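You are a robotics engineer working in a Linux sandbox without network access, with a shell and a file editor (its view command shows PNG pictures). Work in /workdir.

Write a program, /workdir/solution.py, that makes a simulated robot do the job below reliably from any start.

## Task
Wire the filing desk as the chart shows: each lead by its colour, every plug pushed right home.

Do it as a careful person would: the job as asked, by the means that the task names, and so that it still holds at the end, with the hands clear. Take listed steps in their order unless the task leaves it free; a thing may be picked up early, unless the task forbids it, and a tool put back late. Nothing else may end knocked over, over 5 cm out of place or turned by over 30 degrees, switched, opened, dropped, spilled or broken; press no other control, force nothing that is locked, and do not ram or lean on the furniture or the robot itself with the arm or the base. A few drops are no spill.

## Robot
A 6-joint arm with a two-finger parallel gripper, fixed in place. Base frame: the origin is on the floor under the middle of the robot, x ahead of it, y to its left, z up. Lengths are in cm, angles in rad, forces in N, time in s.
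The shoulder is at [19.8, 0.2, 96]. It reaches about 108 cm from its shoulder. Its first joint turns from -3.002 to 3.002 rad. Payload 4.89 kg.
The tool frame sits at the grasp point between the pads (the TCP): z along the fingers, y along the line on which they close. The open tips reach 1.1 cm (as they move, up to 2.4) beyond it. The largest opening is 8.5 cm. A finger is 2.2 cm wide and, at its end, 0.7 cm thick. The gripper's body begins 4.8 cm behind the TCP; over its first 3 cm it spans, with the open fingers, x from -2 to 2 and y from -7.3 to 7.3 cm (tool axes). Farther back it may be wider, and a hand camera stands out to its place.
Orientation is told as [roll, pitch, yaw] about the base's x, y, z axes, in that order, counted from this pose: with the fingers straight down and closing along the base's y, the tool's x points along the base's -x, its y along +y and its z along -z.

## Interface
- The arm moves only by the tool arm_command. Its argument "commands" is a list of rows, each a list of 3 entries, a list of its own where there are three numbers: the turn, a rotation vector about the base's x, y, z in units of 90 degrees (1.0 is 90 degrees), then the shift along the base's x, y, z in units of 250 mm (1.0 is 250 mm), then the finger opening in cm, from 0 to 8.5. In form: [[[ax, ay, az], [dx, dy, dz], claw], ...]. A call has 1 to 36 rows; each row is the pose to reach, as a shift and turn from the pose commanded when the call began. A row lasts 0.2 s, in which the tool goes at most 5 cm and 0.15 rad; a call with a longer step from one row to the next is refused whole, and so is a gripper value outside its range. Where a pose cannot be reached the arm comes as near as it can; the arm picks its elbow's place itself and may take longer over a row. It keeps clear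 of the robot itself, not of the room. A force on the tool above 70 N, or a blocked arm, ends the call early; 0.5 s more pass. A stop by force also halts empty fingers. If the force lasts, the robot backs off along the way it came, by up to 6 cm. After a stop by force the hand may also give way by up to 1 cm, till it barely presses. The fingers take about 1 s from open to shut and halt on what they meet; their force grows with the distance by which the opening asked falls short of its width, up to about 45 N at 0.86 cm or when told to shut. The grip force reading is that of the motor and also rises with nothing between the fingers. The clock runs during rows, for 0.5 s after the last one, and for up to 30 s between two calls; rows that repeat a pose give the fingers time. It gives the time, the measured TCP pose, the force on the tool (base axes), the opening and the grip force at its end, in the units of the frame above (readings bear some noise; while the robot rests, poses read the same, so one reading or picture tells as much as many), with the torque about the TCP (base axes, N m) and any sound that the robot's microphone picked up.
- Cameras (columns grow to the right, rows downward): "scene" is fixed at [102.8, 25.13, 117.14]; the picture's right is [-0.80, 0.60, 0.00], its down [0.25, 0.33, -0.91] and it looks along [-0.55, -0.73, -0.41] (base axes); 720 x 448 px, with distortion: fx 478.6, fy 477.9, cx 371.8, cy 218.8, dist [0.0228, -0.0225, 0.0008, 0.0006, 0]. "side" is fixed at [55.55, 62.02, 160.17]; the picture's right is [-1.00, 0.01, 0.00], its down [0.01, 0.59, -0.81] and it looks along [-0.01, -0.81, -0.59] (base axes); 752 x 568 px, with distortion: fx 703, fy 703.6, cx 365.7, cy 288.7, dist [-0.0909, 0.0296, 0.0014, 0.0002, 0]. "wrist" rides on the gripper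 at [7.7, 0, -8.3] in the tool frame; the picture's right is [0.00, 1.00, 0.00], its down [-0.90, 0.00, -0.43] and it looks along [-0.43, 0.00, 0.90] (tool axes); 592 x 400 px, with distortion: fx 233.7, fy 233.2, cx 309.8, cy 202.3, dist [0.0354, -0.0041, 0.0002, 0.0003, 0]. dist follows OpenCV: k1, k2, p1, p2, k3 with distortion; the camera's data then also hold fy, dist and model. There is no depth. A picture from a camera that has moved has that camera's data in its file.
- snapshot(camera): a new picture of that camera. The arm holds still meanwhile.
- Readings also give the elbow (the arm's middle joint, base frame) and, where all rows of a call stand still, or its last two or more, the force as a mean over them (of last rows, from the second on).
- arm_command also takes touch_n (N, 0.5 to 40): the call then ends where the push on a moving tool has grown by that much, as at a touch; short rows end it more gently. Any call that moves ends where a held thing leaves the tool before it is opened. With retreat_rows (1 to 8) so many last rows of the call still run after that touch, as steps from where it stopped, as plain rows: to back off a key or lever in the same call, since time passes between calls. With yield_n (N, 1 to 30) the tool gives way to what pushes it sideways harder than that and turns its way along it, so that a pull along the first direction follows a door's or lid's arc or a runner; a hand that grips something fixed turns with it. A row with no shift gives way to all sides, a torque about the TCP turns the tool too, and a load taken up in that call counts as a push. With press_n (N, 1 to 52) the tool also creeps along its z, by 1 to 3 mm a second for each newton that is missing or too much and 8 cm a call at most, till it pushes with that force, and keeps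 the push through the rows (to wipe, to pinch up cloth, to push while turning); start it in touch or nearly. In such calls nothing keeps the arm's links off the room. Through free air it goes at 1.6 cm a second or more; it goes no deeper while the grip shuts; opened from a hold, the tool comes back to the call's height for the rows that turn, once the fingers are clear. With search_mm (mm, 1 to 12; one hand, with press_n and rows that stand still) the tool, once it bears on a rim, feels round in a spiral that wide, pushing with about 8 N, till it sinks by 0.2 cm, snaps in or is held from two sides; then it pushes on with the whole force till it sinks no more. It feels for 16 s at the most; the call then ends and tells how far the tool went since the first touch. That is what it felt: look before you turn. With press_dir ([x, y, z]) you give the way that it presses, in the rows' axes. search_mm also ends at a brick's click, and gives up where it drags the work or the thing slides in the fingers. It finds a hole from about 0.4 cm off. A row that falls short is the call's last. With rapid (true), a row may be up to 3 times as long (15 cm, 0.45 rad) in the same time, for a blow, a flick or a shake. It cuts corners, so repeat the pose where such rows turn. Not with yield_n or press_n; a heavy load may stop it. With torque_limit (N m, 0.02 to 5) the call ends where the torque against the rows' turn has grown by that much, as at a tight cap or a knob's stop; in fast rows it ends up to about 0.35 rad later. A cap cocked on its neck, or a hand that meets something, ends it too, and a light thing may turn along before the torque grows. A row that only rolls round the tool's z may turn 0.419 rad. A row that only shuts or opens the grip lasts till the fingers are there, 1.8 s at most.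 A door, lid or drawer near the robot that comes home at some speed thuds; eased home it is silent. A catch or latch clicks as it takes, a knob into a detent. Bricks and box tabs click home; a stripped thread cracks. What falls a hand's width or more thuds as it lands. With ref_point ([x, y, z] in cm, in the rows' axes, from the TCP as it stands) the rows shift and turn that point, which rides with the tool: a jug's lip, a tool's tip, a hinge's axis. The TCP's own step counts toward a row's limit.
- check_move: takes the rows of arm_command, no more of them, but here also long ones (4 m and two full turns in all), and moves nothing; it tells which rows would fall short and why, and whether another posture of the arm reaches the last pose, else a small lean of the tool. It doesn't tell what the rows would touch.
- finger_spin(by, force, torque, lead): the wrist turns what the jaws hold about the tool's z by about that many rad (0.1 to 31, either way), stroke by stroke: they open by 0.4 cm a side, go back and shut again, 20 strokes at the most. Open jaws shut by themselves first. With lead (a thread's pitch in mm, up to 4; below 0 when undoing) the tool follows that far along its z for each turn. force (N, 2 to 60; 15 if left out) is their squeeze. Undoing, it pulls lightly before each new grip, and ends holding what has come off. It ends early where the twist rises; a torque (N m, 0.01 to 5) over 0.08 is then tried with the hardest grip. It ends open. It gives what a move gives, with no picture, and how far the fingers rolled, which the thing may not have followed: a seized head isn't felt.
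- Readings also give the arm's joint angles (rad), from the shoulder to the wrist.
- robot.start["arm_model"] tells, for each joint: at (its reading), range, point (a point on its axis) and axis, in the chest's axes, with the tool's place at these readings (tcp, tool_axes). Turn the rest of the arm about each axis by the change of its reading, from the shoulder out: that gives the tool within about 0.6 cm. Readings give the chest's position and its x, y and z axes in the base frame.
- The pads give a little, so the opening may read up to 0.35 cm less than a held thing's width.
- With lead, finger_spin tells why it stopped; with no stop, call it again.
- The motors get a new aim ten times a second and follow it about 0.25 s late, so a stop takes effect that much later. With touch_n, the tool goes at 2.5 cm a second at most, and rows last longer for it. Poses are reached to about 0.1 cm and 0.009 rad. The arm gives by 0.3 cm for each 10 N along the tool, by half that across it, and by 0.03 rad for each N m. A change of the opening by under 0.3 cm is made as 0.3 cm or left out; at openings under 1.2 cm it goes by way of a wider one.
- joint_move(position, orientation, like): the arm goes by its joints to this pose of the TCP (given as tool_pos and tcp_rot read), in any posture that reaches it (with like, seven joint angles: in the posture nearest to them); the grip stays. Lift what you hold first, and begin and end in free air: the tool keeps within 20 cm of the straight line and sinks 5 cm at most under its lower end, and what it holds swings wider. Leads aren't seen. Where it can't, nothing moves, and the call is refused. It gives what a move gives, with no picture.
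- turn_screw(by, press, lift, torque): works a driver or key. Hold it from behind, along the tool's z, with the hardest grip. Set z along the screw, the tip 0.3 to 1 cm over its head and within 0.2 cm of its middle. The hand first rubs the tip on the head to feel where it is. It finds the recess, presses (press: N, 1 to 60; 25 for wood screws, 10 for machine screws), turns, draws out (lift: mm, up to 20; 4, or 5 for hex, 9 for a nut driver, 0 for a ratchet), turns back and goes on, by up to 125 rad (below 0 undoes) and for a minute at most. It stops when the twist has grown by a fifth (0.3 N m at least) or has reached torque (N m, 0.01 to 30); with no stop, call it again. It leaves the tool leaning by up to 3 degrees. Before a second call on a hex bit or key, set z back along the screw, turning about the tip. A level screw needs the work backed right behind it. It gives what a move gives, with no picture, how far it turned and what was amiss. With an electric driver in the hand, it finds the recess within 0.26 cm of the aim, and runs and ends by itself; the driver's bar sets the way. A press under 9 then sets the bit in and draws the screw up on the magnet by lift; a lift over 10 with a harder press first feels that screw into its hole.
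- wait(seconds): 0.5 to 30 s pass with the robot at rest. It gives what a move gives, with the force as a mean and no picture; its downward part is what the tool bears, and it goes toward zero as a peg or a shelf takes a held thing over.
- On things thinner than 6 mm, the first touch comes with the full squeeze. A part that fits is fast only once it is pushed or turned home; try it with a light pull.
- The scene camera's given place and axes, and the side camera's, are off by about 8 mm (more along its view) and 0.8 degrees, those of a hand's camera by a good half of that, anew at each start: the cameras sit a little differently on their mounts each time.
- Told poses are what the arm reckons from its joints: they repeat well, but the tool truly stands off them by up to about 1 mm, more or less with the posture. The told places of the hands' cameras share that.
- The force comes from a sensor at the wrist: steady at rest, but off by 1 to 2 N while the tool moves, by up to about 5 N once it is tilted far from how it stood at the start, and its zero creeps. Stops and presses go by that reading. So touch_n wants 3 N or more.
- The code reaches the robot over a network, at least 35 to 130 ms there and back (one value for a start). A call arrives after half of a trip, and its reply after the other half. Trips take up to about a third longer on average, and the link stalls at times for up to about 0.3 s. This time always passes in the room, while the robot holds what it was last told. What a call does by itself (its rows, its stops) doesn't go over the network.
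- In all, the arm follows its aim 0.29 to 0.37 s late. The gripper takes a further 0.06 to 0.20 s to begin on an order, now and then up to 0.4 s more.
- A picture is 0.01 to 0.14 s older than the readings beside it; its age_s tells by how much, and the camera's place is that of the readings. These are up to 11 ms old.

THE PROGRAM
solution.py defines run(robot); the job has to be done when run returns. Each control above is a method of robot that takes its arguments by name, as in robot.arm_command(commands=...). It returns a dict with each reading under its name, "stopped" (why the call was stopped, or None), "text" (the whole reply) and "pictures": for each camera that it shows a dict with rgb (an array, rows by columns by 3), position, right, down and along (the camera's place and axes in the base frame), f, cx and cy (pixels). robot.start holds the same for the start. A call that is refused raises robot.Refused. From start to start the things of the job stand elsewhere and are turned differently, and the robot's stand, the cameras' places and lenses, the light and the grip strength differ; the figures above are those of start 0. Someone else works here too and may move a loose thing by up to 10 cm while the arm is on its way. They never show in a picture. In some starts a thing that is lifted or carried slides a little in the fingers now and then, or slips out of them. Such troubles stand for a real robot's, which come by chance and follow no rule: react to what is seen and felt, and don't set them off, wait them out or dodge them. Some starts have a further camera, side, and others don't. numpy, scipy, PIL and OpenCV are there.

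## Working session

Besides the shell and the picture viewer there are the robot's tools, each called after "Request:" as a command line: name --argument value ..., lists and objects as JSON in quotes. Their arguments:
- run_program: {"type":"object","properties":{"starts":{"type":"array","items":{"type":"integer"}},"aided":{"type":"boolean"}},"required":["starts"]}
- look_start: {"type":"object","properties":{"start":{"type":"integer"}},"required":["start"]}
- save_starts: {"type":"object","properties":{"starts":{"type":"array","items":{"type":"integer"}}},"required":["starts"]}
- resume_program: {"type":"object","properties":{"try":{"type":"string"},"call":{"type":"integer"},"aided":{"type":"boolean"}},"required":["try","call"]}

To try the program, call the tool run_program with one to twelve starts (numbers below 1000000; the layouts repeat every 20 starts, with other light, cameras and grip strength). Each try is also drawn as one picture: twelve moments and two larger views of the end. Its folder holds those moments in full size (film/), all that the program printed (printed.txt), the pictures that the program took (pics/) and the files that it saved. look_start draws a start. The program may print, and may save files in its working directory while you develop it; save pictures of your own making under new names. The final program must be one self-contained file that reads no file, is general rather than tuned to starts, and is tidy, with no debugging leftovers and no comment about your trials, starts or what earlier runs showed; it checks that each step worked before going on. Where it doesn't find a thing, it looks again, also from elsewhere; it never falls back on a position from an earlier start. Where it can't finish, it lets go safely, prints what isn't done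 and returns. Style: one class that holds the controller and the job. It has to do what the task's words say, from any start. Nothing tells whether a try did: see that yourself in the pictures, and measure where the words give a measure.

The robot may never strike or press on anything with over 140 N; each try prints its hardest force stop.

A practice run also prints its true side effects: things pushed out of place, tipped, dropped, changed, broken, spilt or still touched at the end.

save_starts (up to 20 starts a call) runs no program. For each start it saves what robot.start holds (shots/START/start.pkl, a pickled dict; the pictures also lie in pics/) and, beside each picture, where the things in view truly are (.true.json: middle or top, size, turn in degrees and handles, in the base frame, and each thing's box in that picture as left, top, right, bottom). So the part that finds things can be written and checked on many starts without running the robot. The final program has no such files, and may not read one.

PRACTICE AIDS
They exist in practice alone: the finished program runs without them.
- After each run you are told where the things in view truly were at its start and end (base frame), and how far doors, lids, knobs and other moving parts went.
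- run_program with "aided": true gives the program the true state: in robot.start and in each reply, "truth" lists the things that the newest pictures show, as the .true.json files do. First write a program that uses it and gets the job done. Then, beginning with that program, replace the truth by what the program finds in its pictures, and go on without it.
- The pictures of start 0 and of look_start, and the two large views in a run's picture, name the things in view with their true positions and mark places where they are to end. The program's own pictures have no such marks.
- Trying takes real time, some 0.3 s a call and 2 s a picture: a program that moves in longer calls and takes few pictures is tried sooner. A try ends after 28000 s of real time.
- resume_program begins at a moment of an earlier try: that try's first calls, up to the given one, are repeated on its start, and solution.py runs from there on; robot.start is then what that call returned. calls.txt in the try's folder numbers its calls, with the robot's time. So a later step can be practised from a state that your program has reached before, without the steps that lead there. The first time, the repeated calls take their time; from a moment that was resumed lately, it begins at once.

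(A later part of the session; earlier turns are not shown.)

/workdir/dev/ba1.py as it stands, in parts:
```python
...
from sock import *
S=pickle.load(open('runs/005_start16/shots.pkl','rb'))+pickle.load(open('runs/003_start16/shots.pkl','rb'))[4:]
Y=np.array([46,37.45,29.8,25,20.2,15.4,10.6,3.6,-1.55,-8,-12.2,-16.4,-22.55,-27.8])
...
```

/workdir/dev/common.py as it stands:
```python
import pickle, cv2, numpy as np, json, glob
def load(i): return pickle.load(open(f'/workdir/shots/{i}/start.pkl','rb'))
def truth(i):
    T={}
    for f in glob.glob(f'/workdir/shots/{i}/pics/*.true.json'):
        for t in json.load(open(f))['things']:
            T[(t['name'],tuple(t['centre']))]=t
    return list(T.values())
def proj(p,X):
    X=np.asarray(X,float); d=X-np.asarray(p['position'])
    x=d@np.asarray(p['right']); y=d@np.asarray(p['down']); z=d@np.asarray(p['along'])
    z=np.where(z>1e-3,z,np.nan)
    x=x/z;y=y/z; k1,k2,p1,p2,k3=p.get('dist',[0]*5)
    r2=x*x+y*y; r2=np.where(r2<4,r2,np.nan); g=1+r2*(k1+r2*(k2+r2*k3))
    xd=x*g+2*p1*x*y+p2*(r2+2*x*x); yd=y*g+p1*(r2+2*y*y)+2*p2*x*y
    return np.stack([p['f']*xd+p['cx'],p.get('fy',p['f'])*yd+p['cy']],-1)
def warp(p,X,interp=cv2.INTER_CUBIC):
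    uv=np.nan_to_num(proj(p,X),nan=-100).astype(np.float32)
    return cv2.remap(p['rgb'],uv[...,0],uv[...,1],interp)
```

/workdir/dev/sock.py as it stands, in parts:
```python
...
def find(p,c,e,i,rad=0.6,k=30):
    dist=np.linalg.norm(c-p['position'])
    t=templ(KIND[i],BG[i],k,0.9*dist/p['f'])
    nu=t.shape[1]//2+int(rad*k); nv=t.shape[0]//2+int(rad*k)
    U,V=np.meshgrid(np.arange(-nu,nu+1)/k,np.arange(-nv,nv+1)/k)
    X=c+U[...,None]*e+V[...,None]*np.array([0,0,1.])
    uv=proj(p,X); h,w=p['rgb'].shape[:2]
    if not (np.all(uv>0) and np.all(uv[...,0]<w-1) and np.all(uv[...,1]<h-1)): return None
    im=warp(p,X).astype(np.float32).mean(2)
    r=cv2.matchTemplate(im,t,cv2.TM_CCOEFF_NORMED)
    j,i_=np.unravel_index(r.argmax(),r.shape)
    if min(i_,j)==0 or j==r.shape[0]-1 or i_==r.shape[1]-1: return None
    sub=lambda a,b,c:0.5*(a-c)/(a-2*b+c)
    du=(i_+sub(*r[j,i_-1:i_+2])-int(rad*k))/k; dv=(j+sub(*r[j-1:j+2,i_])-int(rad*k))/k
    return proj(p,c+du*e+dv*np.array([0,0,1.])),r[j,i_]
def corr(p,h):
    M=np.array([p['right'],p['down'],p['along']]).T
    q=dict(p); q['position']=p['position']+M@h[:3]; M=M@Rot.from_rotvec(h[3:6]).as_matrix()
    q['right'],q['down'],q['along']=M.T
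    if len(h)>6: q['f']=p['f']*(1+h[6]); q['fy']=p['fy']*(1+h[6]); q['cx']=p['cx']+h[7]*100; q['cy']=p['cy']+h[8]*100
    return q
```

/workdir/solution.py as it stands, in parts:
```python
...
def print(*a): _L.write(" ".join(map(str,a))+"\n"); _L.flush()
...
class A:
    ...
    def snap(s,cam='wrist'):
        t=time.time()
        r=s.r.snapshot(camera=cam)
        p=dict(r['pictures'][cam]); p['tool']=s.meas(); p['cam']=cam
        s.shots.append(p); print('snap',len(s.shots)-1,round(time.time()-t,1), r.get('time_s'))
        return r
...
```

```bash
cd /workdir; d=$(ls -d runs/* | tail -1); cat $d/res.txt
```

```text
usb 0.4 0.4 start [75.79  0.45  0.44] end [76.59  0.45  0.47] F [-24.6, -1.6, 5.3] None out None -0.2
usb 0.25 0 start [ 7.58e+01  3.00e-01 -1.00e-02] end [76.59  0.28  0.08] F [-26.9, -2.9, 5.2] None out None -0.8
usb -0.25 0 start [ 7.581e+01 -2.200e-01  5.000e-02] end [ 7.66e+01 -1.60e-01  4.00e-02] F [-26.7, 0.3, 5.3] None out None -0.3
usb 0 0.25 start [ 7.574e+01 -1.000e-02  2.800e-01] end [7.659e+01 6.000e-02 2.800e-01] F [-24.6, -1.8, 4.8] None out None 0.1
usb 0 -0.25 start [ 7.573e+01  1.000e-02 -2.300e-01] end [ 7.66e+01  7.00e-02 -2.20e-01] F [-25.1, -1.2, 4.9] None out None -0.5
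usb 0.17 0 start [7.582e+01 2.000e-01 6.000e-02] end [7.659e+01 2.100e-01 7.000e-02] F [-25.0, -2.0, 5.0] None out None -0.1
usb -0.17 0 start [ 7.577e+01 -8.000e-02  4.000e-02] end [ 7.701e+01 -4.000e-02  1.000e-02] F [-13.1, 2.5, 2.1] None | end [ 7.748e+01 -3.000e-02  0.000e+00] F [-15.2, 2.5, 1.5] snap out pop -0.4
usb 0 0.17 start [7.577e+01 1.000e-02 1.800e-01] end [7.708e+01 1.000e-02 1.500e-01] F [-12.6, -1.0, 0.7] None | end [7.748e+01 3.000e-02 1.300e-01] F [-15.0, -1.5, 0.6] snap out pop -0.2
usb 0 -0.17 start [ 7.58e+01  2.00e-02 -1.80e-01] end [ 7.663e+01  7.000e-02 -9.000e-02] F [-24.6, -1.7, 4.7] None out None -0.3
usb 0.1 0 start [7.581e+01 1.100e-01 3.000e-02] end [7.662e+01 1.700e-01 4.000e-02] F [-24.8, -1.9, 5.0] None out None 0.1
usb -0.1 0 start [ 7.572e+01 -7.000e-02  3.000e-02] end [ 7.706e+01 -3.000e-02  9.000e-02] F [-11.8, 0.5, 4.0] None | end [ 7.746e+01 -2.000e-02  8.000e-02] F [-14.7, -0.5, 3.9] snap out pop -0.5
usb 0 0.1 start [7.57e+01 2.00e-02 1.40e-01] end [7.709e+01 2.000e-02 1.100e-01] F [-13.3, -0.9, 2.4] None | end [7.748e+01 1.000e-02 9.000e-02] F [-16.0, -1.8, 2.0] snap out pop 0.4
usb 0 -0.1 start [ 7.58e+01  4.00e-02 -8.00e-02] end [7.703e+01 1.000e-02 0.000e+00] F [-11.9, -1.5, 4.2] None | end [ 7.75e+01  2.00e-02 -1.00e-02] F [-15.5, -2.1, 3.3] snap out pop -0.3
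usb 0 0 start [7.58e+01 1.00e-02 3.00e-02] end [ 7.704e+01  0.000e+00 -1.000e-02] F [-13.5, -1.7, 2.4] None | end [7.749e+01 2.000e-02 1.000e-02] F [-14.0, -2.0, 1.3] snap
barrel 0.4 0.4 start [75.74  0.43  0.38] end [76.54  0.44  0.49] F [-31.0, 0.0, 7.4] None out None -0.4
barrel 0.25 0 start [ 7.578e+01  2.700e-01 -5.000e-02] end [7.696e+01 6.000e-02 3.000e-02] F [-14.6, -5.8, 1.7] None | end [7.742e+01 4.000e-02 1.000e-02] F [-16.2, -5.5, 1.1] snap out pop -0.1
barrel -0.25 0 start [ 7.572e+01 -1.900e-01 -1.000e-02] end [ 7.697e+01 -5.000e-02  3.000e-02] F [-16.0, 4.5, 2.4] None | end [ 7.745e+01 -5.000e-02  4.000e-02] F [-17.8, 4.5, 3.2] snap out pop 0.6
barrel 0 0.25 start [7.578e+01 2.000e-02 2.900e-01] end [7.698e+01 1.000e-02 1.500e-01] F [-14.4, -1.4, 0.6] None | end [77.42  0.    0.15] F [-17.5, -0.3, 0.0] snap out pop 0.1
barrel 0 -0.25 start [ 7.577e+01  5.000e-02 -2.700e-01] end [ 7.656e+01  5.000e-02 -1.900e-01] F [-30.2, -0.2, 5.3] None out None -0.5
barrel 0.17 0 start [7.578e+01 2.400e-01 1.000e-02] end [7.698e+01 4.000e-02 1.200e-01] F [-15.3, -4.2, 4.3] None | end [7.744e+01 4.000e-02 1.100e-01] F [-17.9, -4.5, 4.8] snap out pop -0.2
barrel -0.17 0 start [ 7.577e+01 -1.700e-01 -1.000e-02] end [ 7.699e+01 -2.000e-02  7.000e-02] F [-16.1, 2.4, 4.5] None | end [ 7.746e+01 -2.000e-02  8.000e-02] F [-15.4, 2.4, 4.6] snap out pop -0.7
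barrel 0 0.17 start [7.578e+01 2.000e-02 2.100e-01] end [7.698e+01 1.000e-02 1.200e-01] F [-14.4, -2.0, 0.1] None | end [7.747e+01 1.000e-02 1.000e-01] F [-16.7, -1.4, 0.0] snap out pop 0.1
barrel 0 -0.17 start [ 7.576e+01  4.000e-02 -1.900e-01] end [ 7.697e+01  2.000e-02 -2.000e-02] F [-16.1, -0.5, 4.5] None | end [ 7.746e+01  1.000e-02 -2.000e-02] F [-16.0, -0.9, 4.9] snap out pop -0.1
barrel 0.1 0 start [ 7.583e+01  1.300e-01 -3.000e-02] end [ 7.697e+01  3.000e-02 -2.000e-02] F [-14.8, -3.0, 1.9] None | end [7.746e+01 3.000e-02 1.000e-02] F [-16.1, -4.0, 3.0] snap out pop 0.1
barrel -0.1 0 start [ 7.579e+01 -9.000e-02 -2.000e-02] end [ 7.698e+01 -1.000e-02 -1.000e-02] F [-14.3, 1.4, 2.2] None | end [ 7.746e+01 -1.000e-02 -1.000e-02] F [-15.7, 1.5, 2.6] snap out pop 0.3
barrel 0 0.1 start [7.58e+01 3.00e-02 9.00e-02] end [7.698e+01 2.000e-02 1.000e-02] F [-15.0, -1.8, -0.1] None | end [7.747e+01 0.000e+00 2.000e-02] F [-16.3, -1.4, 0.2] snap out pop 0.3
barrel 0 -0.1 start [ 7.579e+01  2.000e-02 -7.000e-02] end [ 7.7e+01  0.0e+00 -1.0e-02] F [-15.0, -1.1, 4.7] None | end [ 7.747e+01  2.000e-02 -2.000e-02] F [-16.1, -1.7, 4.6] snap out pop 0.4
barrel 0 0 start [7.576e+01 7.000e-02 2.000e-02] end [ 7.697e+01  2.000e-02 -2.000e-02] F [-15.2, -1.3, 1.8] None | end [7.746e+01 3.000e-02 1.000e-02] F [-16.4, -1.2, 2.7] snap
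rj 0.4 0.4 start [75.78  0.46  0.42] end [76.32  0.44  0.45] F [-36.2, 1.8, 7.8] None out None 0.3
rj 0.25 0 start [7.582e+01 2.900e-01 1.000e-02] end [7.631e+01 2.600e-01 7.000e-02] F [-35.4, 0.9, 6.9] None out None 0.7
rj -0.25 0 start [75.78 -0.18  0.  ] end [ 7.632e+01 -2.100e-01  4.000e-02] F [-35.7, 2.5, 5.6] None out None 0.2
rj 0 0.25 start [7.577e+01 1.000e-02 2.500e-01] end [ 7.7e+01 -1.0e-02  9.0e-02] F [-13.4, 0.2, -1.1] None | end [ 7.715e+01 -3.000e-02  1.100e-01] F [-24.3, 2.0, -0.1] None out None 0.4
rj 0 -0.25 start [ 7.574e+01  7.000e-02 -2.700e-01] end [ 7.648e+01  2.000e-02 -2.000e-02] F [-32.2, 2.0, 8.9] None out None -0.1
rj 0.17 0 start [ 7.58e+01  2.30e-01 -2.00e-02] end [7.634e+01 1.900e-01 6.000e-02] F [-35.8, 1.1, 6.3] None out None 0.1
rj -0.17 0 start [ 7.576e+01 -1.300e-01 -3.000e-02] end [ 7.701e+01 -4.000e-02  1.000e-02] F [-13.0, 4.1, 2.1] None | end [ 7.754e+01 -4.000e-02  1.000e-02] F [-13.7, 4.5, 1.9] snap out pop 0.0
rj 0 0.17 start [75.76  0.    0.21] end [ 7.699e+01 -1.000e-02  1.100e-01] F [-13.3, -0.4, 0.1] None | end [ 7.713e+01 -4.000e-02  1.400e-01] F [-26.6, 1.2, 2.2] None out None 0.2
rj 0 -0.17 start [ 7.574e+01  3.000e-02 -1.600e-01] end [ 7.698e+01  0.000e+00 -2.000e-02] F [-14.4, -0.3, 4.2] None | end [ 7.756e+01 -3.000e-02 -4.000e-02] F [-11.3, 0.0, 4.7] snap out pop -0.3
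rj 0.1 0 start [7.574e+01 1.600e-01 2.000e-02] end [7.7e+01 3.0e-02 1.0e-02] F [-12.7, -1.2, 1.8] None | end [7.754e+01 1.000e-02 2.000e-02] F [-11.7, -2.3, 1.3] snap out pop -0.8
rj -0.1 0 start [ 7.577e+01 -5.000e-02  2.000e-02] end [ 7.702e+01 -4.000e-02  1.000e-02] F [-13.8, 2.4, 3.0] None | end [ 7.755e+01 -6.000e-02  0.000e+00] F [-12.4, 1.4, 1.7] snap out pop -0.4
rj 0 0.1 start [7.582e+01 2.000e-02 1.300e-01] end [ 7.701e+01 -1.000e-02  4.000e-02] F [-12.9, -0.4, -0.5] None | end [ 7.751e+01 -3.000e-02  4.000e-02] F [-12.1, -0.4, -1.0] snap out pop 0.8
rj 0 -0.1 start [ 7.579e+01  4.000e-02 -7.000e-02] end [7.7e+01 2.0e-02 2.0e-02] F [-14.2, 0.0, 4.1] None | end [ 7.757e+01 -3.000e-02  1.000e-02] F [-11.0, 0.0, 3.3] snap out pop -0.3
rj 0 0 start [7.58e+01 3.00e-02 2.00e-02] end [7.701e+01 0.000e+00 2.000e-02] F [-13.8, -1.1, 2.5] None | end [ 7.754e+01 -4.000e-02  2.000e-02] F [-10.9, -0.4, 1.2] snap
```

```bash
cd /workdir; ls -la --time-style=full-iso runs/007_start16 | cut -c30-; ls -la --time-style=full-iso solution.py; python3 - <<'E'
import sys; sys.path.insert(0,'dev')
from sock import *
h=np.array([0.0991,0.2835,-0.0244,-0.0022,0.0003,-0.0064])
S=[corr(p,h) for p in pickle.load(open('runs/003_start16/shots.pkl','rb'))]
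S5=[corr(p,h) for p in pickle.load(open('runs/005_start16/shots.pkl','rb'))]
k=20
def W(u,v,w): return np.stack(np.broadcast_arrays(79.45+v,46.08-u,72.48+w),-1)
def grid(im,us,vs,k):
    im=im[...,::-1].copy()
    for u in range(int(np.ceil(us[0])),int(us[-1])+1):
        x=int((u-us[0])*k); cv2.line(im,(x,0),(x,6 if u%5 else 14),(0,0,255))
        if u%5==0: cv2.putText(im,str(u),(x-8,26),0,0.4,(0,0,255))
    for v in range(int(np.ceil(vs[-1])),int(vs[0])+1):
        y=int((vs[0]-v)*k); cv2.line(im,(0,y),(6,y),(0,0,255)); cv2.putText(im,str(v),(8,y+4),0,0.35,(0,0,255))
    return im
us=np.arange(-9,82,1/k); ws=np.arange(11,-1,-1/k); U,Wv=np.meshgrid(us,ws)
def med(L,P):
    st=[]
    for p in L:
        w=warp(p,P).astype(np.float32); uv=proj(p,P)
        bad=~((uv[...,0]>0)&(uv[...,0]<591)&(uv[...,1]>0)&(uv[...,1]<235))
        w[bad]=np.nan; st.append(w)
    return np.nan_to_num(np.nanmedian(st,0)).astype(np.uint8)
a=grid(med(S5[3::5]+S5[0::5],W(U,0,Wv)),us,ws,k)
vs=np.arange(14,-3,-1/k); U,V=np.meshgrid(us,vs)
st=load(16)['pictures']
out=np.zeros(U.shape+(3,),np.uint8); best=np.full(U.shape,1e9); P=W(U,V,7.55)
for p in S[1:4]:
    w=warp(p,P); d=abs(P[...,1]-p['position'][1]); m=d<best; out[m]=w[m]; best=np.minimum(best,d)
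b=grid(out,us,vs,k)
cv2.imwrite('view/a.jpg',np.vstack([a,b]))
E
```

```text
096 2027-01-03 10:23:14.233791167 +0000 .
096 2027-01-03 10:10:46.205759616 +0000 ..
296 1970-01-01 00:00:00.000000000 +0000 calls.txt
096 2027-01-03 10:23:14.173791164 +0000 film
590 1970-01-01 00:00:00.000000000 +0000 film.png
734 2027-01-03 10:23:03.769790726 +0000 log.txt
096 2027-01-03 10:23:03.763630647 +0000 pics
  0 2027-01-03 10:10:46.504699358 +0000 printed.txt
906 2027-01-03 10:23:03.777790726 +0000 res.txt
587 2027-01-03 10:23:03.777790726 +0000 shots.pkl
448 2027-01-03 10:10:46.210445038 +0000 solution.py
-rw-r--r-- 1 agent agent 3448 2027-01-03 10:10:30.210387844 +0000 solution.py<stdin>:23: RuntimeWarning: All-NaN slice encountered
```

View /workdir/view/a.jpg

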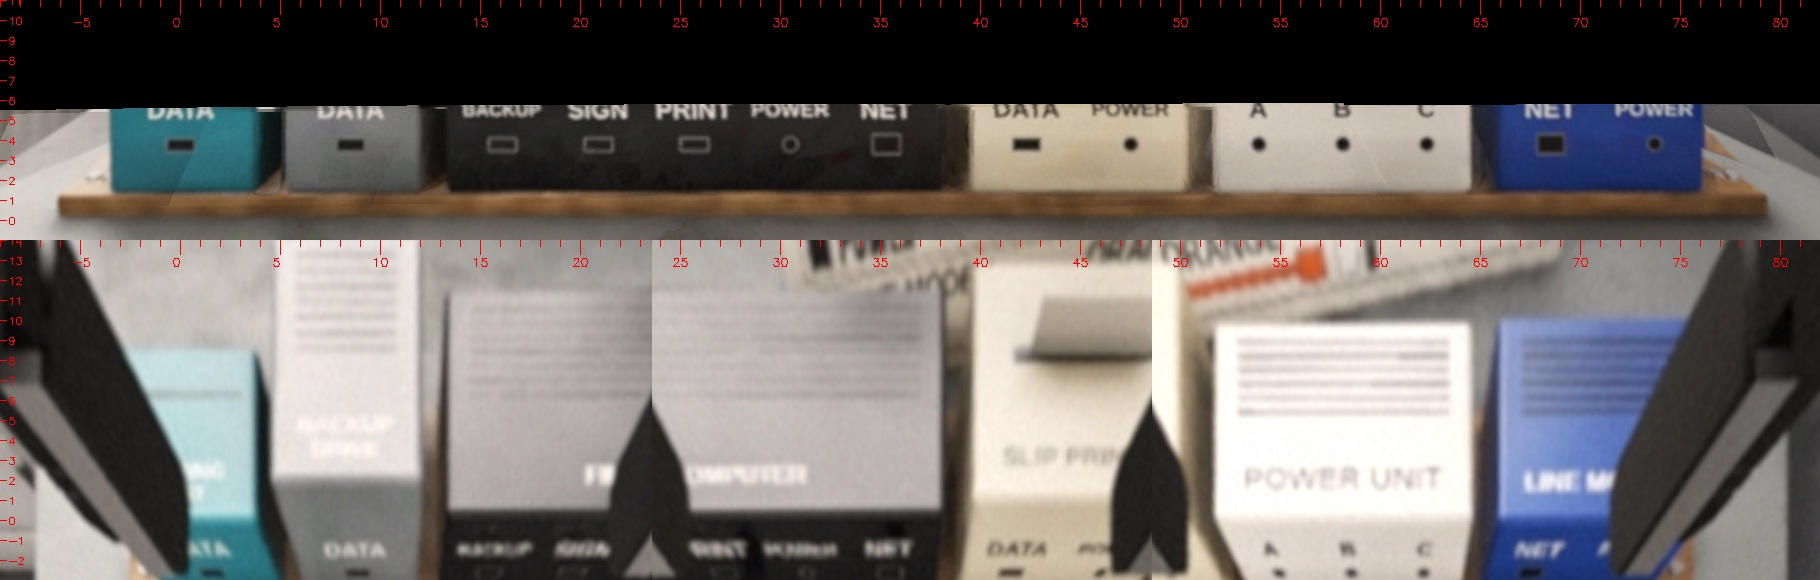

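```bash
cd /workdir; mkdir -p src; cat > src/00_head.py <<'E'
"""Wires the filing desk: seven leads, fourteen plugs, each pushed home in its socket.

Places are in cm in the row frame: x along the row of devices (to the right), y into
the sockets, z up. Its origin is on the desk, under the first socket.
"""
import cv2
import numpy as np
from scipy import ndimage
from scipy.optimize import least_squares
from scipy.spatial.transform import Rotation

# name: left edge, right edge, depth, height of the top, colour of the front
DEVICES = {
    "signing unit": (-3.5, 3.5, 8.5, 7.6, (25, 115, 125)),
    "backup drive": (5.1, 11.9, 11.0, 9.6, (105, 108, 110)),
    "filing computer": (13.4, 38.0, 11.0, 7.9, (28, 28, 28)),
    "slip printer": (39.5, 50.3, 11.0, 8.7, (195, 185, 155)),
    "power unit": (51.7, 64.5, 10.0, 7.6, (205, 200, 198)),
    "line modem": (66.0, 76.2, 10.0, 7.6, (25, 52, 140)),
}
BOARD = (-6.1, 79.3, -0.4, 1.5)  # left edge, right edge, front edge, thickness
SOCKET_Z = 3.8
# name: place along the row, kind
SOCKETS = {
    "signing unit DATA": (0.0, "usb"),
    "backup drive DATA": (8.5, "usb"),
    "filing computer BACKUP": (16.1, "usb"),
    "filing computer SIGN": (20.9, "usb"),
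    "filing computer PRINT": (25.7, "usb"),
    "filing computer POWER": (30.5, "barrel"),
    "filing computer NET": (35.3, "net"),
    "slip printer DATA": (42.3, "usb"),
    "slip printer POWER": (47.5, "barrel"),
    "power unit A": (53.9, "barrel"),
    "power unit B": (58.1, "barrel"),
    "power unit C": (62.3, "barrel"),
    "line modem NET": (68.5, "net"),
    "line modem POWER": (73.7, "barrel"),
}
CHART = {
    "green": ("signing unit DATA", "filing computer SIGN"),
    "purple": ("backup drive DATA", "filing computer BACKUP"),
    "white": ("filing computer PRINT", "slip printer DATA"),
    "yellow": ("filing computer NET", "line modem NET"),
    "red": ("slip printer POWER", "power unit C"),
    "black": ("filing computer POWER", "power unit A"),
    "orange": ("power unit B", "line modem POWER"),
}
SOCKET_HALF = {"usb": (0.64, 0.265), "net": (0.63, 0.44), "barrel": (0.31, 0.31)}

FINGERS_DOWN = np.diag([-1.0, 1.0, -1.0])
UP = np.array([0.0, 0.0, 1.0])


class GiveUp(Exception):
    """The job cannot go on."""


E
cat > src/10_camera.py <<'E'
class DeskWirer:
    """The controller and the job."""

    # ---------------------------------------------------------------- cameras

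    def view(self, picture, on_wrist=True):
        """A picture with its camera's pose in the row frame, the mount's error taken out."""
        axes = np.array([picture["right"], picture["down"], picture["along"]], float).T
        place = np.array(picture["position"], float)
        if on_wrist:
            place = place + axes @ self.mount[:3]
            axes = axes @ Rotation.from_rotvec(self.mount[3:]).as_matrix()
        return {
            "rgb": picture["rgb"],
            "place": self.row_axes.T @ (place - self.row_origin),
            "axes": self.row_axes.T @ axes,
            "focal": np.array([picture["f"], picture.get("fy", picture["f"])], float),
            "centre": np.array([picture["cx"], picture["cy"]], float),
            "dist": np.array(picture.get("dist", np.zeros(5)), float),
        }

    @staticmethod
    def project(view, points):
        """Pixels of points; far outside the picture for points that the lens cannot see."""
        local = (np.asarray(points, float) - view["place"]) @ view["axes"]
        depth = np.maximum(local[..., 2], 1e-3)
        x, y = local[..., 0] / depth, local[..., 1] / depth
        k1, k2, p1, p2, k3 = view["dist"]
        r2 = np.minimum(x * x + y * y, 4.0)
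        radial = 1 + r2 * (k1 + r2 * (k2 + r2 * k3))
        bent = np.stack([x * radial + 2 * p1 * x * y + p2 * (r2 + 2 * x * x),
                         y * radial + p1 * (r2 + 2 * y * y) + 2 * p2 * x * y], -1)
        return np.clip(bent * view["focal"] + view["centre"], -5000, 5000)

    @staticmethod
    def rays(view, pixels):
        flat = (np.asarray(pixels, float).reshape(-1, 1, 2) - view["centre"]) / view["focal"]
        flat = cv2.undistortPoints(flat, np.eye(3), view["dist"])[:, 0]
        return np.c_[flat, np.ones(len(flat))] @ view["axes"].T

    @staticmethod
    def sample(image, pixels, border=cv2.BORDER_CONSTANT):
        """The image's values at pixels (an array of rows by columns by 2)."""
        return cv2.remap(image, pixels.astype(np.float32), None, cv2.INTER_LINEAR, borderMode=border)

    @staticmethod
    def in_picture(view, pixels, margin=1):
        rows, columns = view["rgb"].shape[:2]
        return ((pixels >= margin) & (pixels <= np.array([columns, rows]) - 1 - margin)).all(-1)

    @staticmethod
    def box_corners(low, high):
        return np.array([[x, y, z] for x in (low[0], high[0]) for y in (low[1], high[1])
                         for z in (low[2], high[2])], float)

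E
cat > src/30_row.py <<'E'
    # ------------------------------------------------------- the row of devices

    def set_row(self, pose):
        """pose: the row frame's origin in the base frame, and its turn about the vertical."""
        self.row_pose = np.array(pose, float)
        self.row_origin = self.row_pose[:3]
        self.row_axes = Rotation.from_euler("z", pose[3]).as_matrix()

    @staticmethod
    def colour_blobs(rgb, hues):
        """Middles of the largest patches of a strong colour within these hues (degrees)."""
        hsv = cv2.cvtColor(cv2.GaussianBlur(rgb, (0, 0), 1.0), cv2.COLOR_RGB2HSV)
        hue = hsv[..., 0] * 2.0
        mask = (hue >= hues[0]) & (hue <= hues[1]) & (hsv[..., 1] > 100) & (hsv[..., 2] > 40)
        mask = cv2.morphologyEx(mask.astype(np.uint8), cv2.MORPH_CLOSE, np.ones((3, 3), np.uint8))
        mask = cv2.morphologyEx(mask, cv2.MORPH_OPEN, np.ones((3, 3), np.uint8))
        _, _, stats, middles = cv2.connectedComponentsWithStats(mask)
        order = 1 + np.argsort(-stats[1:, cv2.CC_STAT_AREA])[:20]
        return [middles[i] for i in order if stats[i, cv2.CC_STAT_AREA] >= 25]

    def row_likeness(self, view):
        """How well the picture shows the devices' colours where the row frame has them (up to 1)."""
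        boxes = [(self.box_corners((left, 0, BOARD[3]), (right, depth, top)), colour)
                 for left, right, depth, top, colour in DEVICES.values()]
        labels = np.zeros(view["rgb"].shape[:2], np.uint8)
        for i in sorted(range(len(boxes)), key=lambda i: -abs(boxes[i][0][:, 0].mean() - view["place"][0])):
            hull = cv2.convexHull(self.project(view, boxes[i][0]).astype(np.int32))
            cv2.fillConvexPoly(labels, hull, i + 1)
        seen = [view["rgb"][labels == i + 1] for i in range(len(boxes))]
        if min(map(len, seen)) < 10:
            return -1.0
        seen = np.concatenate([part[np.linspace(0, len(part) - 1, 200).astype(int)] for part in seen])
        wanted = np.repeat([colour for _, colour in boxes], 200, axis=0)
        mix = np.array([[0.2, 0.2, 0.2], [1.0, -1.0, 0.0], [0.0, 1.0, -1.0]]).T
        seen, wanted = ((colours - colours.mean(0)) @ mix for colours in (seen, wanted))
        return float((seen * wanted).sum() / np.sqrt((seen ** 2).sum() * (wanted ** 2).sum() + 1e-9))

    def guess_row(self, picture, on_wrist):
        """Likeness and rough pose of the row, from the teal and the blue device at its ends."""
        self.set_row(np.zeros(4))
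        base = self.view(picture, on_wrist)
        ends = np.array([[(left + right) / 2, 0.3 * depth, 0.75 * top] for left, right, depth, top, _ in
                         (DEVICES["signing unit"], DEVICES["line modem"])])
        best = (-1.0, None)
        blues = self.colour_blobs(base["rgb"], (208, 240))
        for teal in self.colour_blobs(base["rgb"], (168, 198)):
            for blue in blues:
                rays = self.rays(base, [teal, blue])
                if (rays[:, 2] > -0.05).any():
                    continue
                rays /= -rays[:, 2:]
                drop = (ends[1, 0] - ends[0, 0]) / max(np.linalg.norm(rays[1] - rays[0]), 1e-6)
                first, last = base["place"] + drop * rays
                turn = np.arctan2(*(last - first)[1::-1])
                axes = Rotation.from_euler("z", turn).as_matrix()
                middle = (first + last) / 2
                if not (40 < middle[2] < 120 and 35 < middle @ axes[:, 1] and np.hypot(*middle[:2]) < 130):
                    continue
                self.set_row([*(middle - axes @ ends.mean(0)), turn])
                likeness = self.row_likeness(self.view(picture, on_wrist))
                if likeness > best[0]:
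                    best = (likeness, self.row_pose)
        return best

    @staticmethod
    def draw_fronts(x, z, step):
        """What the devices' fronts look like on a grid of places."""
        def inside(distance):
            return np.clip(0.5 - distance / step, 0, 1)[..., None]

        def paint(distance, colour):
            image[:] += inside(distance) * (np.array(colour) - image)

        image = np.full(x.shape + (3,), 135.0)
        paint(np.maximum(np.maximum(BOARD[0] - x, x - BOARD[1]), abs(z - 1.6) - 1.4), (130, 88, 50))
        for left, right, _, top, colour in DEVICES.values():
            paint(np.maximum(np.maximum(left - x, x - right), np.maximum(BOARD[3] - z, z - top)), colour)
        for place, kind in SOCKETS.values():
            if x.min() - 1 < place < x.max() + 1:
                across, up = abs(x - place), abs(z - SOCKET_Z)
                half = SOCKET_HALF[kind]
                edge = np.hypot(across, up) - half[0] if kind == "barrel" else np.maximum(across - half[0], up - half[1])
                paint(edge - 0.12, (150, 150, 150))
                paint(edge, (28, 28, 28))
        return image.astype(np.float32)

    def match_front(self, view, middle, half, reach, step):
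        """Where the picture shows the piece of the fronts round middle: (pixel, likeness) or None."""
        def grid(extra):
            counts = np.round(np.array(half) / step).astype(int) + extra
            return np.meshgrid(middle[0] + step * np.arange(-counts[0], counts[0] + 1),
                               middle[2] + step * np.arange(-counts[1], counts[1] + 1))

        slack = int(reach / step)
        x, z = grid(slack)
        pixels = self.project(view, np.stack([x, 0 * x, z], -1))
        if not self.in_picture(view, pixels[slack:-slack, slack:-slack]).all():
            return None
        blur = 0.9 * np.linalg.norm(middle - view["place"]) / view["focal"][0] / step
        wanted = cv2.GaussianBlur(self.draw_fronts(*grid(0), step), (0, 0), blur)
        seen = self.sample(view["rgb"].astype(np.float32), pixels, cv2.BORDER_REPLICATE)
        score = cv2.matchTemplate(seen, wanted, cv2.TM_CCOEFF_NORMED)
        j, i = np.unravel_index(score.argmax(), score.shape)
        if min(i, j) == 0 or max(i, j) == 2 * slack:
            return None
        fine = [0.5 * (a - c) / min(a - 2 * b + c, -1e-9) for a, b, c in (score[j, i - 1:i + 2], score[j - 1:j + 2, i])]
        shift = step * np.array([i + fine[0] - slack, 0.0, j + fine[1] - slack])
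        return self.project(view, middle + shift), float(score[j, i])

    def fit_row(self, sightings, free_mount, pixel_noise):
        """Fits the row's pose, and the camera's mount, to sightings: (picture, points, pixels)."""
        def misfit(values):
            self.set_row(values[:4])
            if free_mount:
                self.mount = values[4:]
            errors = [(self.project(self.view(picture), points) - pixels).ravel() / pixel_noise
                      for picture, points, pixels in sightings]
            return np.concatenate(errors + [self.mount / ([0.6] * 3 + [0.012] * 3)])

        start = np.r_[self.row_pose, self.mount] if free_mount else self.row_pose
        fit = least_squares(misfit, start, loss="soft_l1", x_scale="jac")
        fit = least_squares(misfit, fit.x, loss="cauchy", x_scale="jac")
        return np.hypot(*misfit(fit.x)[:-6].reshape(-1, 2).T) * pixel_noise

    def fit_row_to_fronts(self, pictures):
        """Moves the row frame onto the devices' fronts; tells whether the pictures bear it out."""
        ends = list(DEVICES.values())
        joints = [ends[0][0]] + [(a[1] + b[0]) / 2 for a, b in zip(ends, ends[1:])] + [ends[-1][1]]
        for reach in (4.0, 2.0, 1.0):
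            sightings = []
            for picture in pictures:
                view = self.view(picture)
                points = [np.array([x, 0.0, 2.4]) for x in joints]
                found = [(point, self.match_front(view, point, (4.0, 2.8), reach, 0.12)) for point in points]
                found = [(point, match[0]) for point, match in found if match and match[1] > 0.6]
                if found:
                    sightings.append((picture, *map(np.array, zip(*found))))
            if sum(len(points) for _, points, _ in sightings) < 4:
                return False
            errors = self.fit_row(sightings, False, 2.0)
        return (errors < 4.0).sum() >= 4

    def sight_sockets(self, picture, reach):
        view = self.view(picture)
        found = []
        for place, _ in SOCKETS.values():
            point = np.array([place, 0.0, SOCKET_Z])
            towards = view["place"] - point
            if np.linalg.norm(towards) < 27 and -towards[1] > 0.35 * np.linalg.norm(towards):
                match = self.match_front(view, point, (1.0, 0.8), reach, 0.035)
                if match and match[1] > 0.8:
                    found.append((point, match[0]))
        return [(picture, *map(np.array, zip(*found)))] if found else []

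    def fit_row_to_sockets(self, pictures):
        """Fits the row frame and the camera's mount to the sockets; tells whether they agree."""
        for reach in (1.2, 0.4):
            sightings = sum((self.sight_sockets(picture, reach) for picture in pictures), [])
            if sum(len(points) for _, points, _ in sightings) < 10:
                return False
            errors = self.fit_row(sightings, True, 0.3)
        self.note("calibration", len(errors), np.median(errors).round(2), errors.max().round(2), self.mount.round(4), self.row_pose.round(3))  # DEV
        return (errors < 0.8).sum() >= 18

E
cat > dev/build.py <<'E'
import glob,sys,re
def source(dev=True, extra=None):
    s=''.join(open(f).read() for f in sorted(glob.glob('/workdir/src/*.py')))
    if dev:
        s+=open('/workdir/dev/devtools.py').read()
        if extra: s+=open(extra).read()
    else:
        s=''.join(l for l in s.splitlines(True) if not l.rstrip().endswith('# DEV'))
    return s
def module(extra=None):
    import types; m=types.ModuleType('sol'); src=source(True,extra); open('/tmp/sol_dev.py','w').write(src); exec(compile(src,'/tmp/sol_dev.py','exec'),m.__dict__); return m
if __name__=='__main__':
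    a=sys.argv[1:]
    open('/workdir/solution.py','w').write(source(False) if a==['final'] else source(True,a[0] if a else None))
E
cat > dev/devtools.py <<'E'

import pickle as _pickle, time as _time
_LOG=[None]
def _note(self,*a):
    if not hasattr(self,'robot'):
        if getattr(self,'verbose',True): print(*a)
        return
    if _LOG[0] is None: _LOG[0]=open('log.txt','w')
    _LOG[0].write('%6.1f c%d '%(self.reply.get('time_s',0),getattr(self,'_calls',0))+' '.join(map(str,a))+'\n'); _LOG[0].flush()
DeskWirer.note=_note
np.set_printoptions(suppress=True,precision=3,linewidth=200)
E
python3 - <<'E'
import sys,time; sys.path.insert(0,'dev')
from common import *
import build
M=build.module()
w=M.DeskWirer(); w.mount=np.zeros(6)
for i in range(20):
    s=load(i); o=[]
    for c in ['scene','side','wrist']:
        l,p=w.guess_row(s['pictures'][c],c=='wrist'); o.append(f"{l:5.2f} {np.round(p*[1,1,1,57.3],1) if p is not None else None}".ljust(42))
    print(i,*o)
E
```

```text
0  0.49 [  84.7  -24.1   77.3 -136.9]         0.63 [  79.8  -25.6   74.6 -132.2]         0.31 [  79.   -30.2   71.9 -134.5]       
1  0.68 [ 39.7  73.2  76.7 -43.7]             0.73 [ 40.2  69.7  71.6 -43.4]            -1.00 None                                
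2  0.61 [ 26.5  90.7  75.8 -46.4]             0.65 [ 22.2  91.1  76.1 -41.4]            -1.00 None                                
3  0.60 [ 20.2  83.3  75.6 -46.5]             0.77 [ 15.5  78.5  73.1 -43.5]            -1.00 None                                
4  0.69 [  86.3  -16.1   76.8 -131.5]         0.53 [  81.5  -19.6   73.5 -134.2]         0.71 [  83.   -18.1   73.  -132.1]       
5  0.67 [ 27.9  85.7  74.9 -42.7]             0.70 [ 27.1  87.1  77.4 -42.3]            -1.00 None                                
6  0.73 [ 32.5  82.3  70.7 -42.8]             0.75 [ 33.6  86.4  73.5 -44.5]            -1.00 None                                
7  0.73 [ 31.8  77.7  72.2 -42.9]             0.66 [ 33.1  75.2  74.  -42.9]            -1.00 None                                
8  0.60 [ 21.8  75.8  73.8 -42.4]             0.42 [ 27.4  76.3  70.3 -45.1]             0.56 [ 25.   74.8  72.3 -41.3]           
9  0.54 [ 25.6  80.9  77.6 -42.7]             0.56 [ 25.3  84.3  75.1 -45.2]             0.75 [ 27.9  83.8  71.4 -43.4]           
10  0.50 [ 22.1  85.5  72.4 -46.5]             0.62 [ 28.5  81.1  75.8 -46.5]             0.69 [ 25.8  82.   71.6 -40. ]           
11  0.57 [ 32.2  80.8  74.9 -43.3]             0.74 [ 31.   75.7  73.8 -41.3]            -1.00 None                                
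12  0.44 [ 20.1  87.6  72.8 -48.1]             0.73 [ 20.2  86.7  74.2 -44.6]             0.51 [ 21.1  90.8  70.2 -51.6]           
13  0.69 [ 10.9  86.   75.5 -41.9]             0.51 [ 11.5  82.5  71.5 -45.1]            -1.00 None                                
14  0.75 [ 68.4  64.1  73.8 -89. ]             0.64 [ 67.8  62.9  71.8 -86.1]            -1.00 None                                
15  0.74 [ 21.5  87.7  71.6 -41.9]             0.75 [ 24.   88.9  72.5 -44.5]            -1.00 None                                
16  0.71 [ 75.4  49.8  73.2 -87.2]             0.59 [ 79.4  43.1  77.6 -91.7]             0.39 [ 75.   45.1  72.5 -86.8]           
17  0.74 [ 34.3  78.2  74.3 -43.8]             0.78 [ 34.2  79.1  73.2 -44.1]             0.60 [ 34.9  78.4  69.8 -46.4]           
18  0.59 [ 22.9  79.   74.7 -42.1]             0.54 [ 26.5  73.4  74.1 -43.7]            -1.00 None                                
19  0.62 [  78.6  -23.3   73.6 -133.8]         0.73 [  76.9  -25.8   73.3 -131.7]        -1.00 None                                
```

```bash
cd /workdir; cat > src/20_motion.py <<'E'
    # ----------------------------------------------------------------- motion

    def connect(self, robot):
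        self.robot = robot
        self.reply = robot.start
        self.opening = 8.5
        self.mount = np.zeros(6)
        self.set_row(np.zeros(4))
        self.aim = self.base_pose()

    def base_pose(self):
        turn = Rotation.from_euler("xyz", self.reply["tcp_rot"]).as_matrix()
        return np.array(self.reply["tool_pos"], float), turn @ FINGERS_DOWN

    def pose(self, aimed=False):
        """The tool's place and axes in the row frame, as measured or as last commanded."""
        place, axes = self.aim if aimed else self.base_pose()
        return self.row_axes.T @ (place - self.row_origin), self.row_axes.T @ axes

    def force(self):
        return self.row_axes.T @ np.array(self.reply.get("mean force", self.reply["contact_force"]), float)

    @staticmethod
    def hand(heading=0.0, tilt=0.0, roll=0.0):
        """Tool axes: facing the sockets at heading 0, the fingers leaning forward by tilt."""
        return Rotation.from_euler("ZYX", [np.pi / 2 + heading, -tilt, roll]).as_matrix() @ FINGERS_DOWN

    def rows_through(self, waypoints, step, turn_step):
        """Poses in the base frame, one for each row, along straight lines through the waypoints."""
        poses = []
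        place, axes = self.aim
        for to_place, to_axes in waypoints:
            to_place = self.row_origin + self.row_axes @ np.asarray(to_place, float)
            to_axes = axes if to_axes is None else self.row_axes @ to_axes
            turn = Rotation.from_matrix(to_axes @ axes.T).as_rotvec()
            count = int(np.ceil(max(np.linalg.norm(to_place - place) / step, np.linalg.norm(turn) / turn_step, 1e-3)))
            poses += [(place + share * (to_place - place), Rotation.from_rotvec(share * turn).as_matrix() @ axes)
                      for share in np.arange(1, count + 1) / count]
            place, axes = to_place, to_axes
        return poses

    def follow(self, waypoints, opening=None, step=4.5, turn_step=0.14, hold=0, **options):
        """Moves through (place, axes) waypoints; tells whether it got there without a stop."""
        self.opening = self.opening if opening is None else opening
        poses = self.rows_through(waypoints, step, turn_step)
        poses += poses[-1:] * hold
        self.heard = ""
        for first in range(0, len(poses), 36):
            part = poses[first:first + 36]
            place, axes = self.aim
            rows = [[(Rotation.from_matrix(a @ axes.T).as_rotvec() / (np.pi / 2)).tolist(),
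                     ((p - place) / 25).tolist(), float(self.opening)] for p, a in part]
            self.reply = self.robot.arm_command(commands=rows, **options)
            self.heard += str(self.reply.get("heard") or "")
            self.aim = part[-1]
            self.trace(rows, options)  # DEV
            reached, turned = self.base_pose()
            if self.reply["stopped"] or np.linalg.norm(reached - self.aim[0]) > 2.5:
                self.aim = (reached, turned)
                return False
        return True

    def move(self, place, axes=None, **options):
        return self.follow([(place, axes)], **options)

    def snapshot(self, camera="wrist"):
        picture = self.robot.snapshot(camera=camera)["pictures"][camera]
        self.keep(picture, camera)  # DEV
        return picture

E
cat >> src/30_row.py <<'E'
    def rough_row(self, pictures):
        guesses = [self.guess_row(picture, name == "wrist") for name, picture in pictures.items()]
        guesses = [guess for guess in guesses if guess[0] > 0.3]
        return max(guesses, key=lambda guess: guess[0])[1] if guesses else None

    def locate_row(self):
        """Finds the row of devices and calibrates the wrist camera on its sockets."""
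        pictures = self.robot.start["pictures"]
        for look in range(6):
            pose = self.rough_row(pictures)
            if pose is not None and self.close_in_on_row(pose, 8.0 * (look % 3 - 1) * bool(look)):
                return
            self.look_around(look)
            pictures = {name: self.snapshot(name) for name in self.robot.start["pictures"]}
        raise GiveUp("the row of devices was not found")

    def look_around(self, look):
        """Swings the raised hand to another bearing, its camera looking outward."""
        self.mount = np.zeros(6)
        self.set_row(np.zeros(4))
        place = self.pose()[0]
        now = np.arctan2(place[1], place[0])
        bearings = np.linspace(now, (0.0, 0.7, -0.7)[look % 3], 4)
        self.follow([((48 * np.cos(b), 48 * np.sin(b), 110.0), self.hand(b - np.pi / 2, 0.3)) for b in bearings])

    def close_in_on_row(self, pose, aside):
        self.set_row(pose)
        self.move((36.0 + aside, -25.0, 27.0), self.hand(0, 0.5))
        wide = self.snapshot()
        likeness, nearer = self.guess_row(wide, True)
        for start in ([nearer] if likeness > 0.3 else []) + [pose]:
            self.set_row(start)
            if self.fit_row_to_fronts([wide]):
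                break
        else:
            return False
        self.note("rough", pose, nearer, round(likeness, 2), self.row_pose)  # DEV
        pictures = []
        for x, y, z, heading, tilt, roll in ((62, -8, 10, 0, 0.7, 0), (69, -5, 8, 0, 0.15, 0),
                                             (53, -7, 8, -0.6, 0.3, 0), (42, -7, 8, 0.6, 0.3, 0),
                                             (33, -7, 10, 0, 0.2, 0.4), (22, -7, 10, 0, 0.2, -0.4),
                                             (13, -8, 10, 0, 0.7, 0), (4, -5, 8, 0, 0.15, 0)):
            if not self.move((x, y, z), self.hand(heading, tilt, roll), hold=1):
                break
            pictures.append(self.snapshot())
            if len(pictures) == 1:
                self.fit_row_to_fronts([wide] + pictures)
        return self.fit_row_to_sockets(pictures)

E
cat >> dev/devtools.py <<'E'
def _trace(self,rows,options):
    self._calls=getattr(self,'_calls',0)+1
    p,R=self.pose(); q,Q=self.pose(True)
    self.note('   mv',len(rows),q.round(2),'err',(p-q).round(2),Rotation.from_matrix(R@Q.T).as_rotvec().round(3),'F',self.force().round(1),'w',self.reply['grip_width'],self.reply['grasp_force'],self.reply.get('heard') or '',self.reply['stopped'] or '',options or '')
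DeskWirer.trace=_trace
def _keep(self,picture,camera):
    self._calls=getattr(self,'_calls',0)+1
    rec={k:v for k,v in picture.items() if k!='rgb'}
    rec.update(call=self._calls,cam=camera,row=self.row_pose.copy(),mount=self.mount.copy(),tool=self.base_pose(),width=self.reply['grip_width'],joints=self.reply['joint angles'],tag=getattr(self,'tag',''))
    with open('shots.pkl','ab') as f: _pickle.dump(rec,f)
DeskWirer.keep=_keep
E
cat > dev/x_survey.py <<'E'
def run(robot):
    w=DeskWirer(); w.connect(robot)
    w.locate_row()
    w.tag='top'
    for x in (0,18,36,54,70):
        w.move((x,-13,16),w.hand(0,0),hold=1); w.snapshot()
    w.tag='low'
    for x in (70,58,46,34,22,10,-2):
        w.move((x,-7,7),w.hand(0,0),hold=1); w.snapshot()
    w.tag='chart'
    w.move((36,-8,30),w.hand(0,0.8),hold=1); w.snapshot()
    w.tag='cab'
    w.move((50,-20,30),w.hand(-0.9,0.6),hold=1); w.snapshot()
E
python3 dev/build.py dev/x_survey.py
```

```text
(no output)
```

Request:
run_program --starts '[0,1,2,3]'

```text
start 0: the program ran to its end; ended at 52 s after 46 calls; force stops 0; side effects: none; picture: runs/008_start0/film.png
truly, at the start (base frame, cm): green lead middle [61.6, -20.5, 72.8]; green plug middle [68.8, -27.0, 73.0], turned -151.0 degrees; green plug middle [63.2, -30.1, 73.1], turned -153.0 degrees; purple lead middle [78.9, -12.9, 72.8]; purple plug middle [83.9, -20.7, 73.0], turned -163.0 degrees; purple plug middle [79.1, -22.1, 73.0], turned -163.0 degrees; white lead middle [64.6, -30.6, 72.8]; white plug middle [71.5, -36.9, 73.0], turned -150.0 degrees; white plug middle [66.8, -39.7, 73.0], turned -150.0 degrees; yellow lead middle [22.5, -51.2, 72.1]; yellow plug middle [36.5, -53.2, 73.1], turned -137.0 degrees; yellow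 plug middle [23.3, -65.4, 73.1], turned -137.0 degrees; red lead middle [41.5, -47.9, 72.8]; red plug middle [48.8, -53.6, 73.1], turned -144.0 degrees; red plug middle [44.6, -56.7, 73.1], turned -144.0 degrees; black lead middle [51.7, -41.7, 72.8]
truly, at the end (base frame, cm): green lead middle [61.6, -20.5, 72.8]; green plug middle [68.8, -27.0, 73.0], turned -151.0 degrees; green plug middle [63.2, -30.1, 73.1], turned -153.0 degrees; purple lead middle [78.9, -12.9, 72.8]; purple plug middle [83.9, -20.7, 73.0], turned -163.0 degrees; purple plug middle [79.1, -22.1, 73.0], turned -163.0 degrees; white lead middle [64.6, -30.6, 72.8]; white plug middle [71.5, -36.9, 73.0], turned -150.0 degrees; white plug middle [66.8, -39.7, 73.0], turned -150.0 degrees; yellow lead middle [22.5, -51.2, 72.1]; yellow plug middle [36.5, -53.2, 73.1], turned -137.0 degrees; yellow plug middle [23.3, -65.4, 73.1], turned -137.0 degrees; red lead middle [41.5, -47.9, 72.8]; red plug middle [48.8, -53.6, 73.1], turned -144.0 degrees; red plug middle [44.6, -56.7, 73.1], turned -144.0 degrees; black lead middle [51.7, -41.7, 72.8]

start 1: the program ran to its end; ended at 49 s after 46 calls; force stops 0; side effects: none; picture: runs/008_start1/film.png
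truly, at the start (base frame, cm): green lead middle [37.4, 43.8, 72.9]; green plug middle [40.0, 53.2, 73.0], turned -35.0 degrees; green plug middle [45.4, 49.4, 73.1], turned -35.0 degrees; purple lead middle [39.6, 57.2, 72.8]; purple plug middle [45.3, 64.1, 73.0], turned -49.0 degrees; purple plug middle [48.5, 60.3, 73.0], turned -49.0 degrees; white lead middle [45.0, 48.1, 72.8]; white plug middle [50.0, 56.1, 73.0], turned -49.0 degrees; white plug middle [53.6, 51.9, 73.0], turned -49.0 degrees; yellow lead middle [71.1, 18.5, 72.7]; yellow plug middle [74.7, 32.3, 73.1], turned -53.0 degrees; yellow plug middle [85.4, 17.8, 73.1], turned -53.0 degrees; red lead middle [44.3, 35.5, 72.9]; red plug middle [51.9, 40.8, 73.1], turned -72.0 degrees; red plug middle [53.6, 35.8, 73.1], turned -71.0 degrees; black lead middle [51.8, 38.3, 72.8]
truly, at the end (base frame, cm): green lead middle [37.4, 43.8, 72.9]; green plug middle [40.0, 53.2, 73.0], turned -35.0 degrees; green plug middle [45.4, 49.4, 73.1], turned -35.0 degrees; purple lead middle [39.6, 57.2, 72.8]; purple plug middle [45.3, 64.1, 73.0], turned -49.0 degrees; purple plug middle [48.5, 60.3, 73.0], turned -49.0 degrees; white lead middle [45.0, 48.1, 72.8]; white plug middle [50.0, 56.1, 73.0], turned -49.0 degrees; white plug middle [53.6, 51.9, 73.0], turned -49.0 degrees; yellow lead middle [71.1, 18.5, 72.7]; yellow plug middle [74.7, 32.3, 73.1], turned -53.0 degrees; yellow plug middle [85.4, 17.8, 73.1], turned -53.0 degrees; red lead middle [44.3, 35.5, 72.9]; red plug middle [51.9, 40.8, 73.1], turned -72.0 degrees; red plug middle [53.6, 35.8, 73.1], turned -71.0 degrees; black lead middle [51.8, 38.3, 72.8]

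start 2: the program ran to its end; ended at 49 s after 46 calls; force stops 0; side effects: none; picture: runs/008_start2/film.png
truly, at the start (base frame, cm): green lead middle [24.0, 77.2, 72.8]; green plug middle [27.1, 86.4, 73.0], turned -38.0 degrees; green plug middle [32.2, 82.4, 73.0], turned -38.0 degrees; purple lead middle [11.9, 89.5, 72.8]; purple plug middle [20.1, 93.8, 73.0], turned -78.0 degrees; purple plug middle [21.1, 88.9, 73.0], turned -78.0 degrees; white lead middle [33.5, 68.4, 72.8]; white plug middle [36.1, 77.5, 73.0], turned -33.0 degrees; white plug middle [40.7, 74.5, 73.0], turned -33.0 degrees; yellow lead middle [52.6, 31.9, 72.4]; yellow plug middle [49.8, 45.9, 73.1], turned -28.0 degrees; yellow plug middle [65.7, 37.4, 73.1], turned -28.0 degrees; red lead middle [46.4, 47.1, 72.8]; red plug middle [48.0, 56.0, 73.1], turned -23.0 degrees; red plug middle [52.8, 54.0, 73.1], turned -23.0 degrees; black lead middle [41.5, 59.4, 72.8]
truly, at the end (base frame, cm): green lead middle [24.0, 77.2, 72.8]; green plug middle [27.1, 86.4, 73.0], turned -38.0 degrees; green plug middle [32.2, 82.4, 73.0], turned -38.0 degrees; purple lead middle [11.9, 89.5, 72.8]; purple plug middle [20.1, 93.8, 73.0], turned -78.0 degrees; purple plug middle [21.1, 88.9, 73.0], turned -78.0 degrees; white lead middle [33.5, 68.4, 72.8]; white plug middle [36.1, 77.5, 73.0], turned -33.0 degrees; white plug middle [40.7, 74.5, 73.0], turned -33.0 degrees; yellow lead middle [52.6, 31.9, 72.4]; yellow plug middle [49.8, 45.9, 73.1], turned -28.0 degrees; yellow plug middle [65.7, 37.4, 73.1], turned -28.0 degrees; red lead middle [46.4, 47.1, 72.8]; red plug middle [48.0, 56.0, 73.1], turned -23.0 degrees; red plug middle [52.8, 54.0, 73.1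], turned -23.0 degrees; black lead middle [41.5, 59.4, 72.8]

start 3: the program crashed; ended at 21 s after 42 calls; force stops 0; side effects: none; picture: runs/008_start3/film.png
truly, at the start (base frame, cm): green lead middle [13.3, 67.2, 72.8]; green plug middle [18.8, 75.3, 73.0], turned -54.0 degrees; green plug middle [22.7, 70.0, 73.0], turned -54.0 degrees; purple lead middle [-1.0, 78.5, 72.8]; purple plug middle [6.1, 84.3, 73.0], turned -67.0 degrees; purple plug middle [8.1, 79.7, 73.0], turned -67.0 degrees; white lead middle [19.3, 57.6, 72.8]; white plug middle [24.3, 65.5, 73.0], turned -49.0 degrees; white plug middle [27.9, 61.4, 73.0], turned -49.0 degrees; yellow lead middle [38.0, 22.5, 72.2]; yellow plug middle [41.4, 36.3, 73.1], turned -53.0 degrees; yellow plug middle [52.3, 21.9, 73.1], turned -53.0 degrees; red lead middle [37.5, 43.0, 72.8]; red plug middle [42.0, 51.1, 73.1], turned -45.0 degrees; red plug middle [45.6, 47.4, 73.1], turned -45.0 degrees; black lead middle [24.0, 49.0, 72.8]
truly, at the end (base frame, cm): green lead middle [13.3, 67.2, 72.8]; green plug middle [18.8, 75.3, 73.0], turned -54.0 degrees; green plug middle [22.7, 70.0, 73.0], turned -54.0 degrees; purple lead middle [-1.0, 78.5, 72.8]; purple plug middle [6.1, 84.3, 73.0], turned -67.0 degrees; purple plug middle [8.1, 79.7, 73.0], turned -67.0 degrees; white lead middle [19.3, 57.6, 72.8]; white plug middle [24.3, 65.5, 73.0], turned -49.0 degrees; white plug middle [27.9, 61.4, 73.0], turned -49.0 degrees; yellow lead middle [38.0, 22.5, 72.2]; yellow plug middle [41.4, 36.3, 73.1], turned -53.0 degrees; yellow plug middle [52.3, 21.9, 73.1], turned -53.0 degrees; red lead middle [37.5, 43.0, 72.8]; red plug middle [42.0, 51.1, 73.1], turned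 -45.0 degrees; red plug middle [45.6, 47.4, 73.1], turned -45.0 degrees; black lead middle [24.0, 49.0, 72.8]
Traceback (most recent call last):
  File "solution.py", line 421, in run
    w.locate_row()
    ~~~~~~~~~~~~^^
  File "solution.py", line 362, in locate_row
    raise GiveUp("the row of devices was not found")
<run_path>.GiveUp: the row of devices was not found
```

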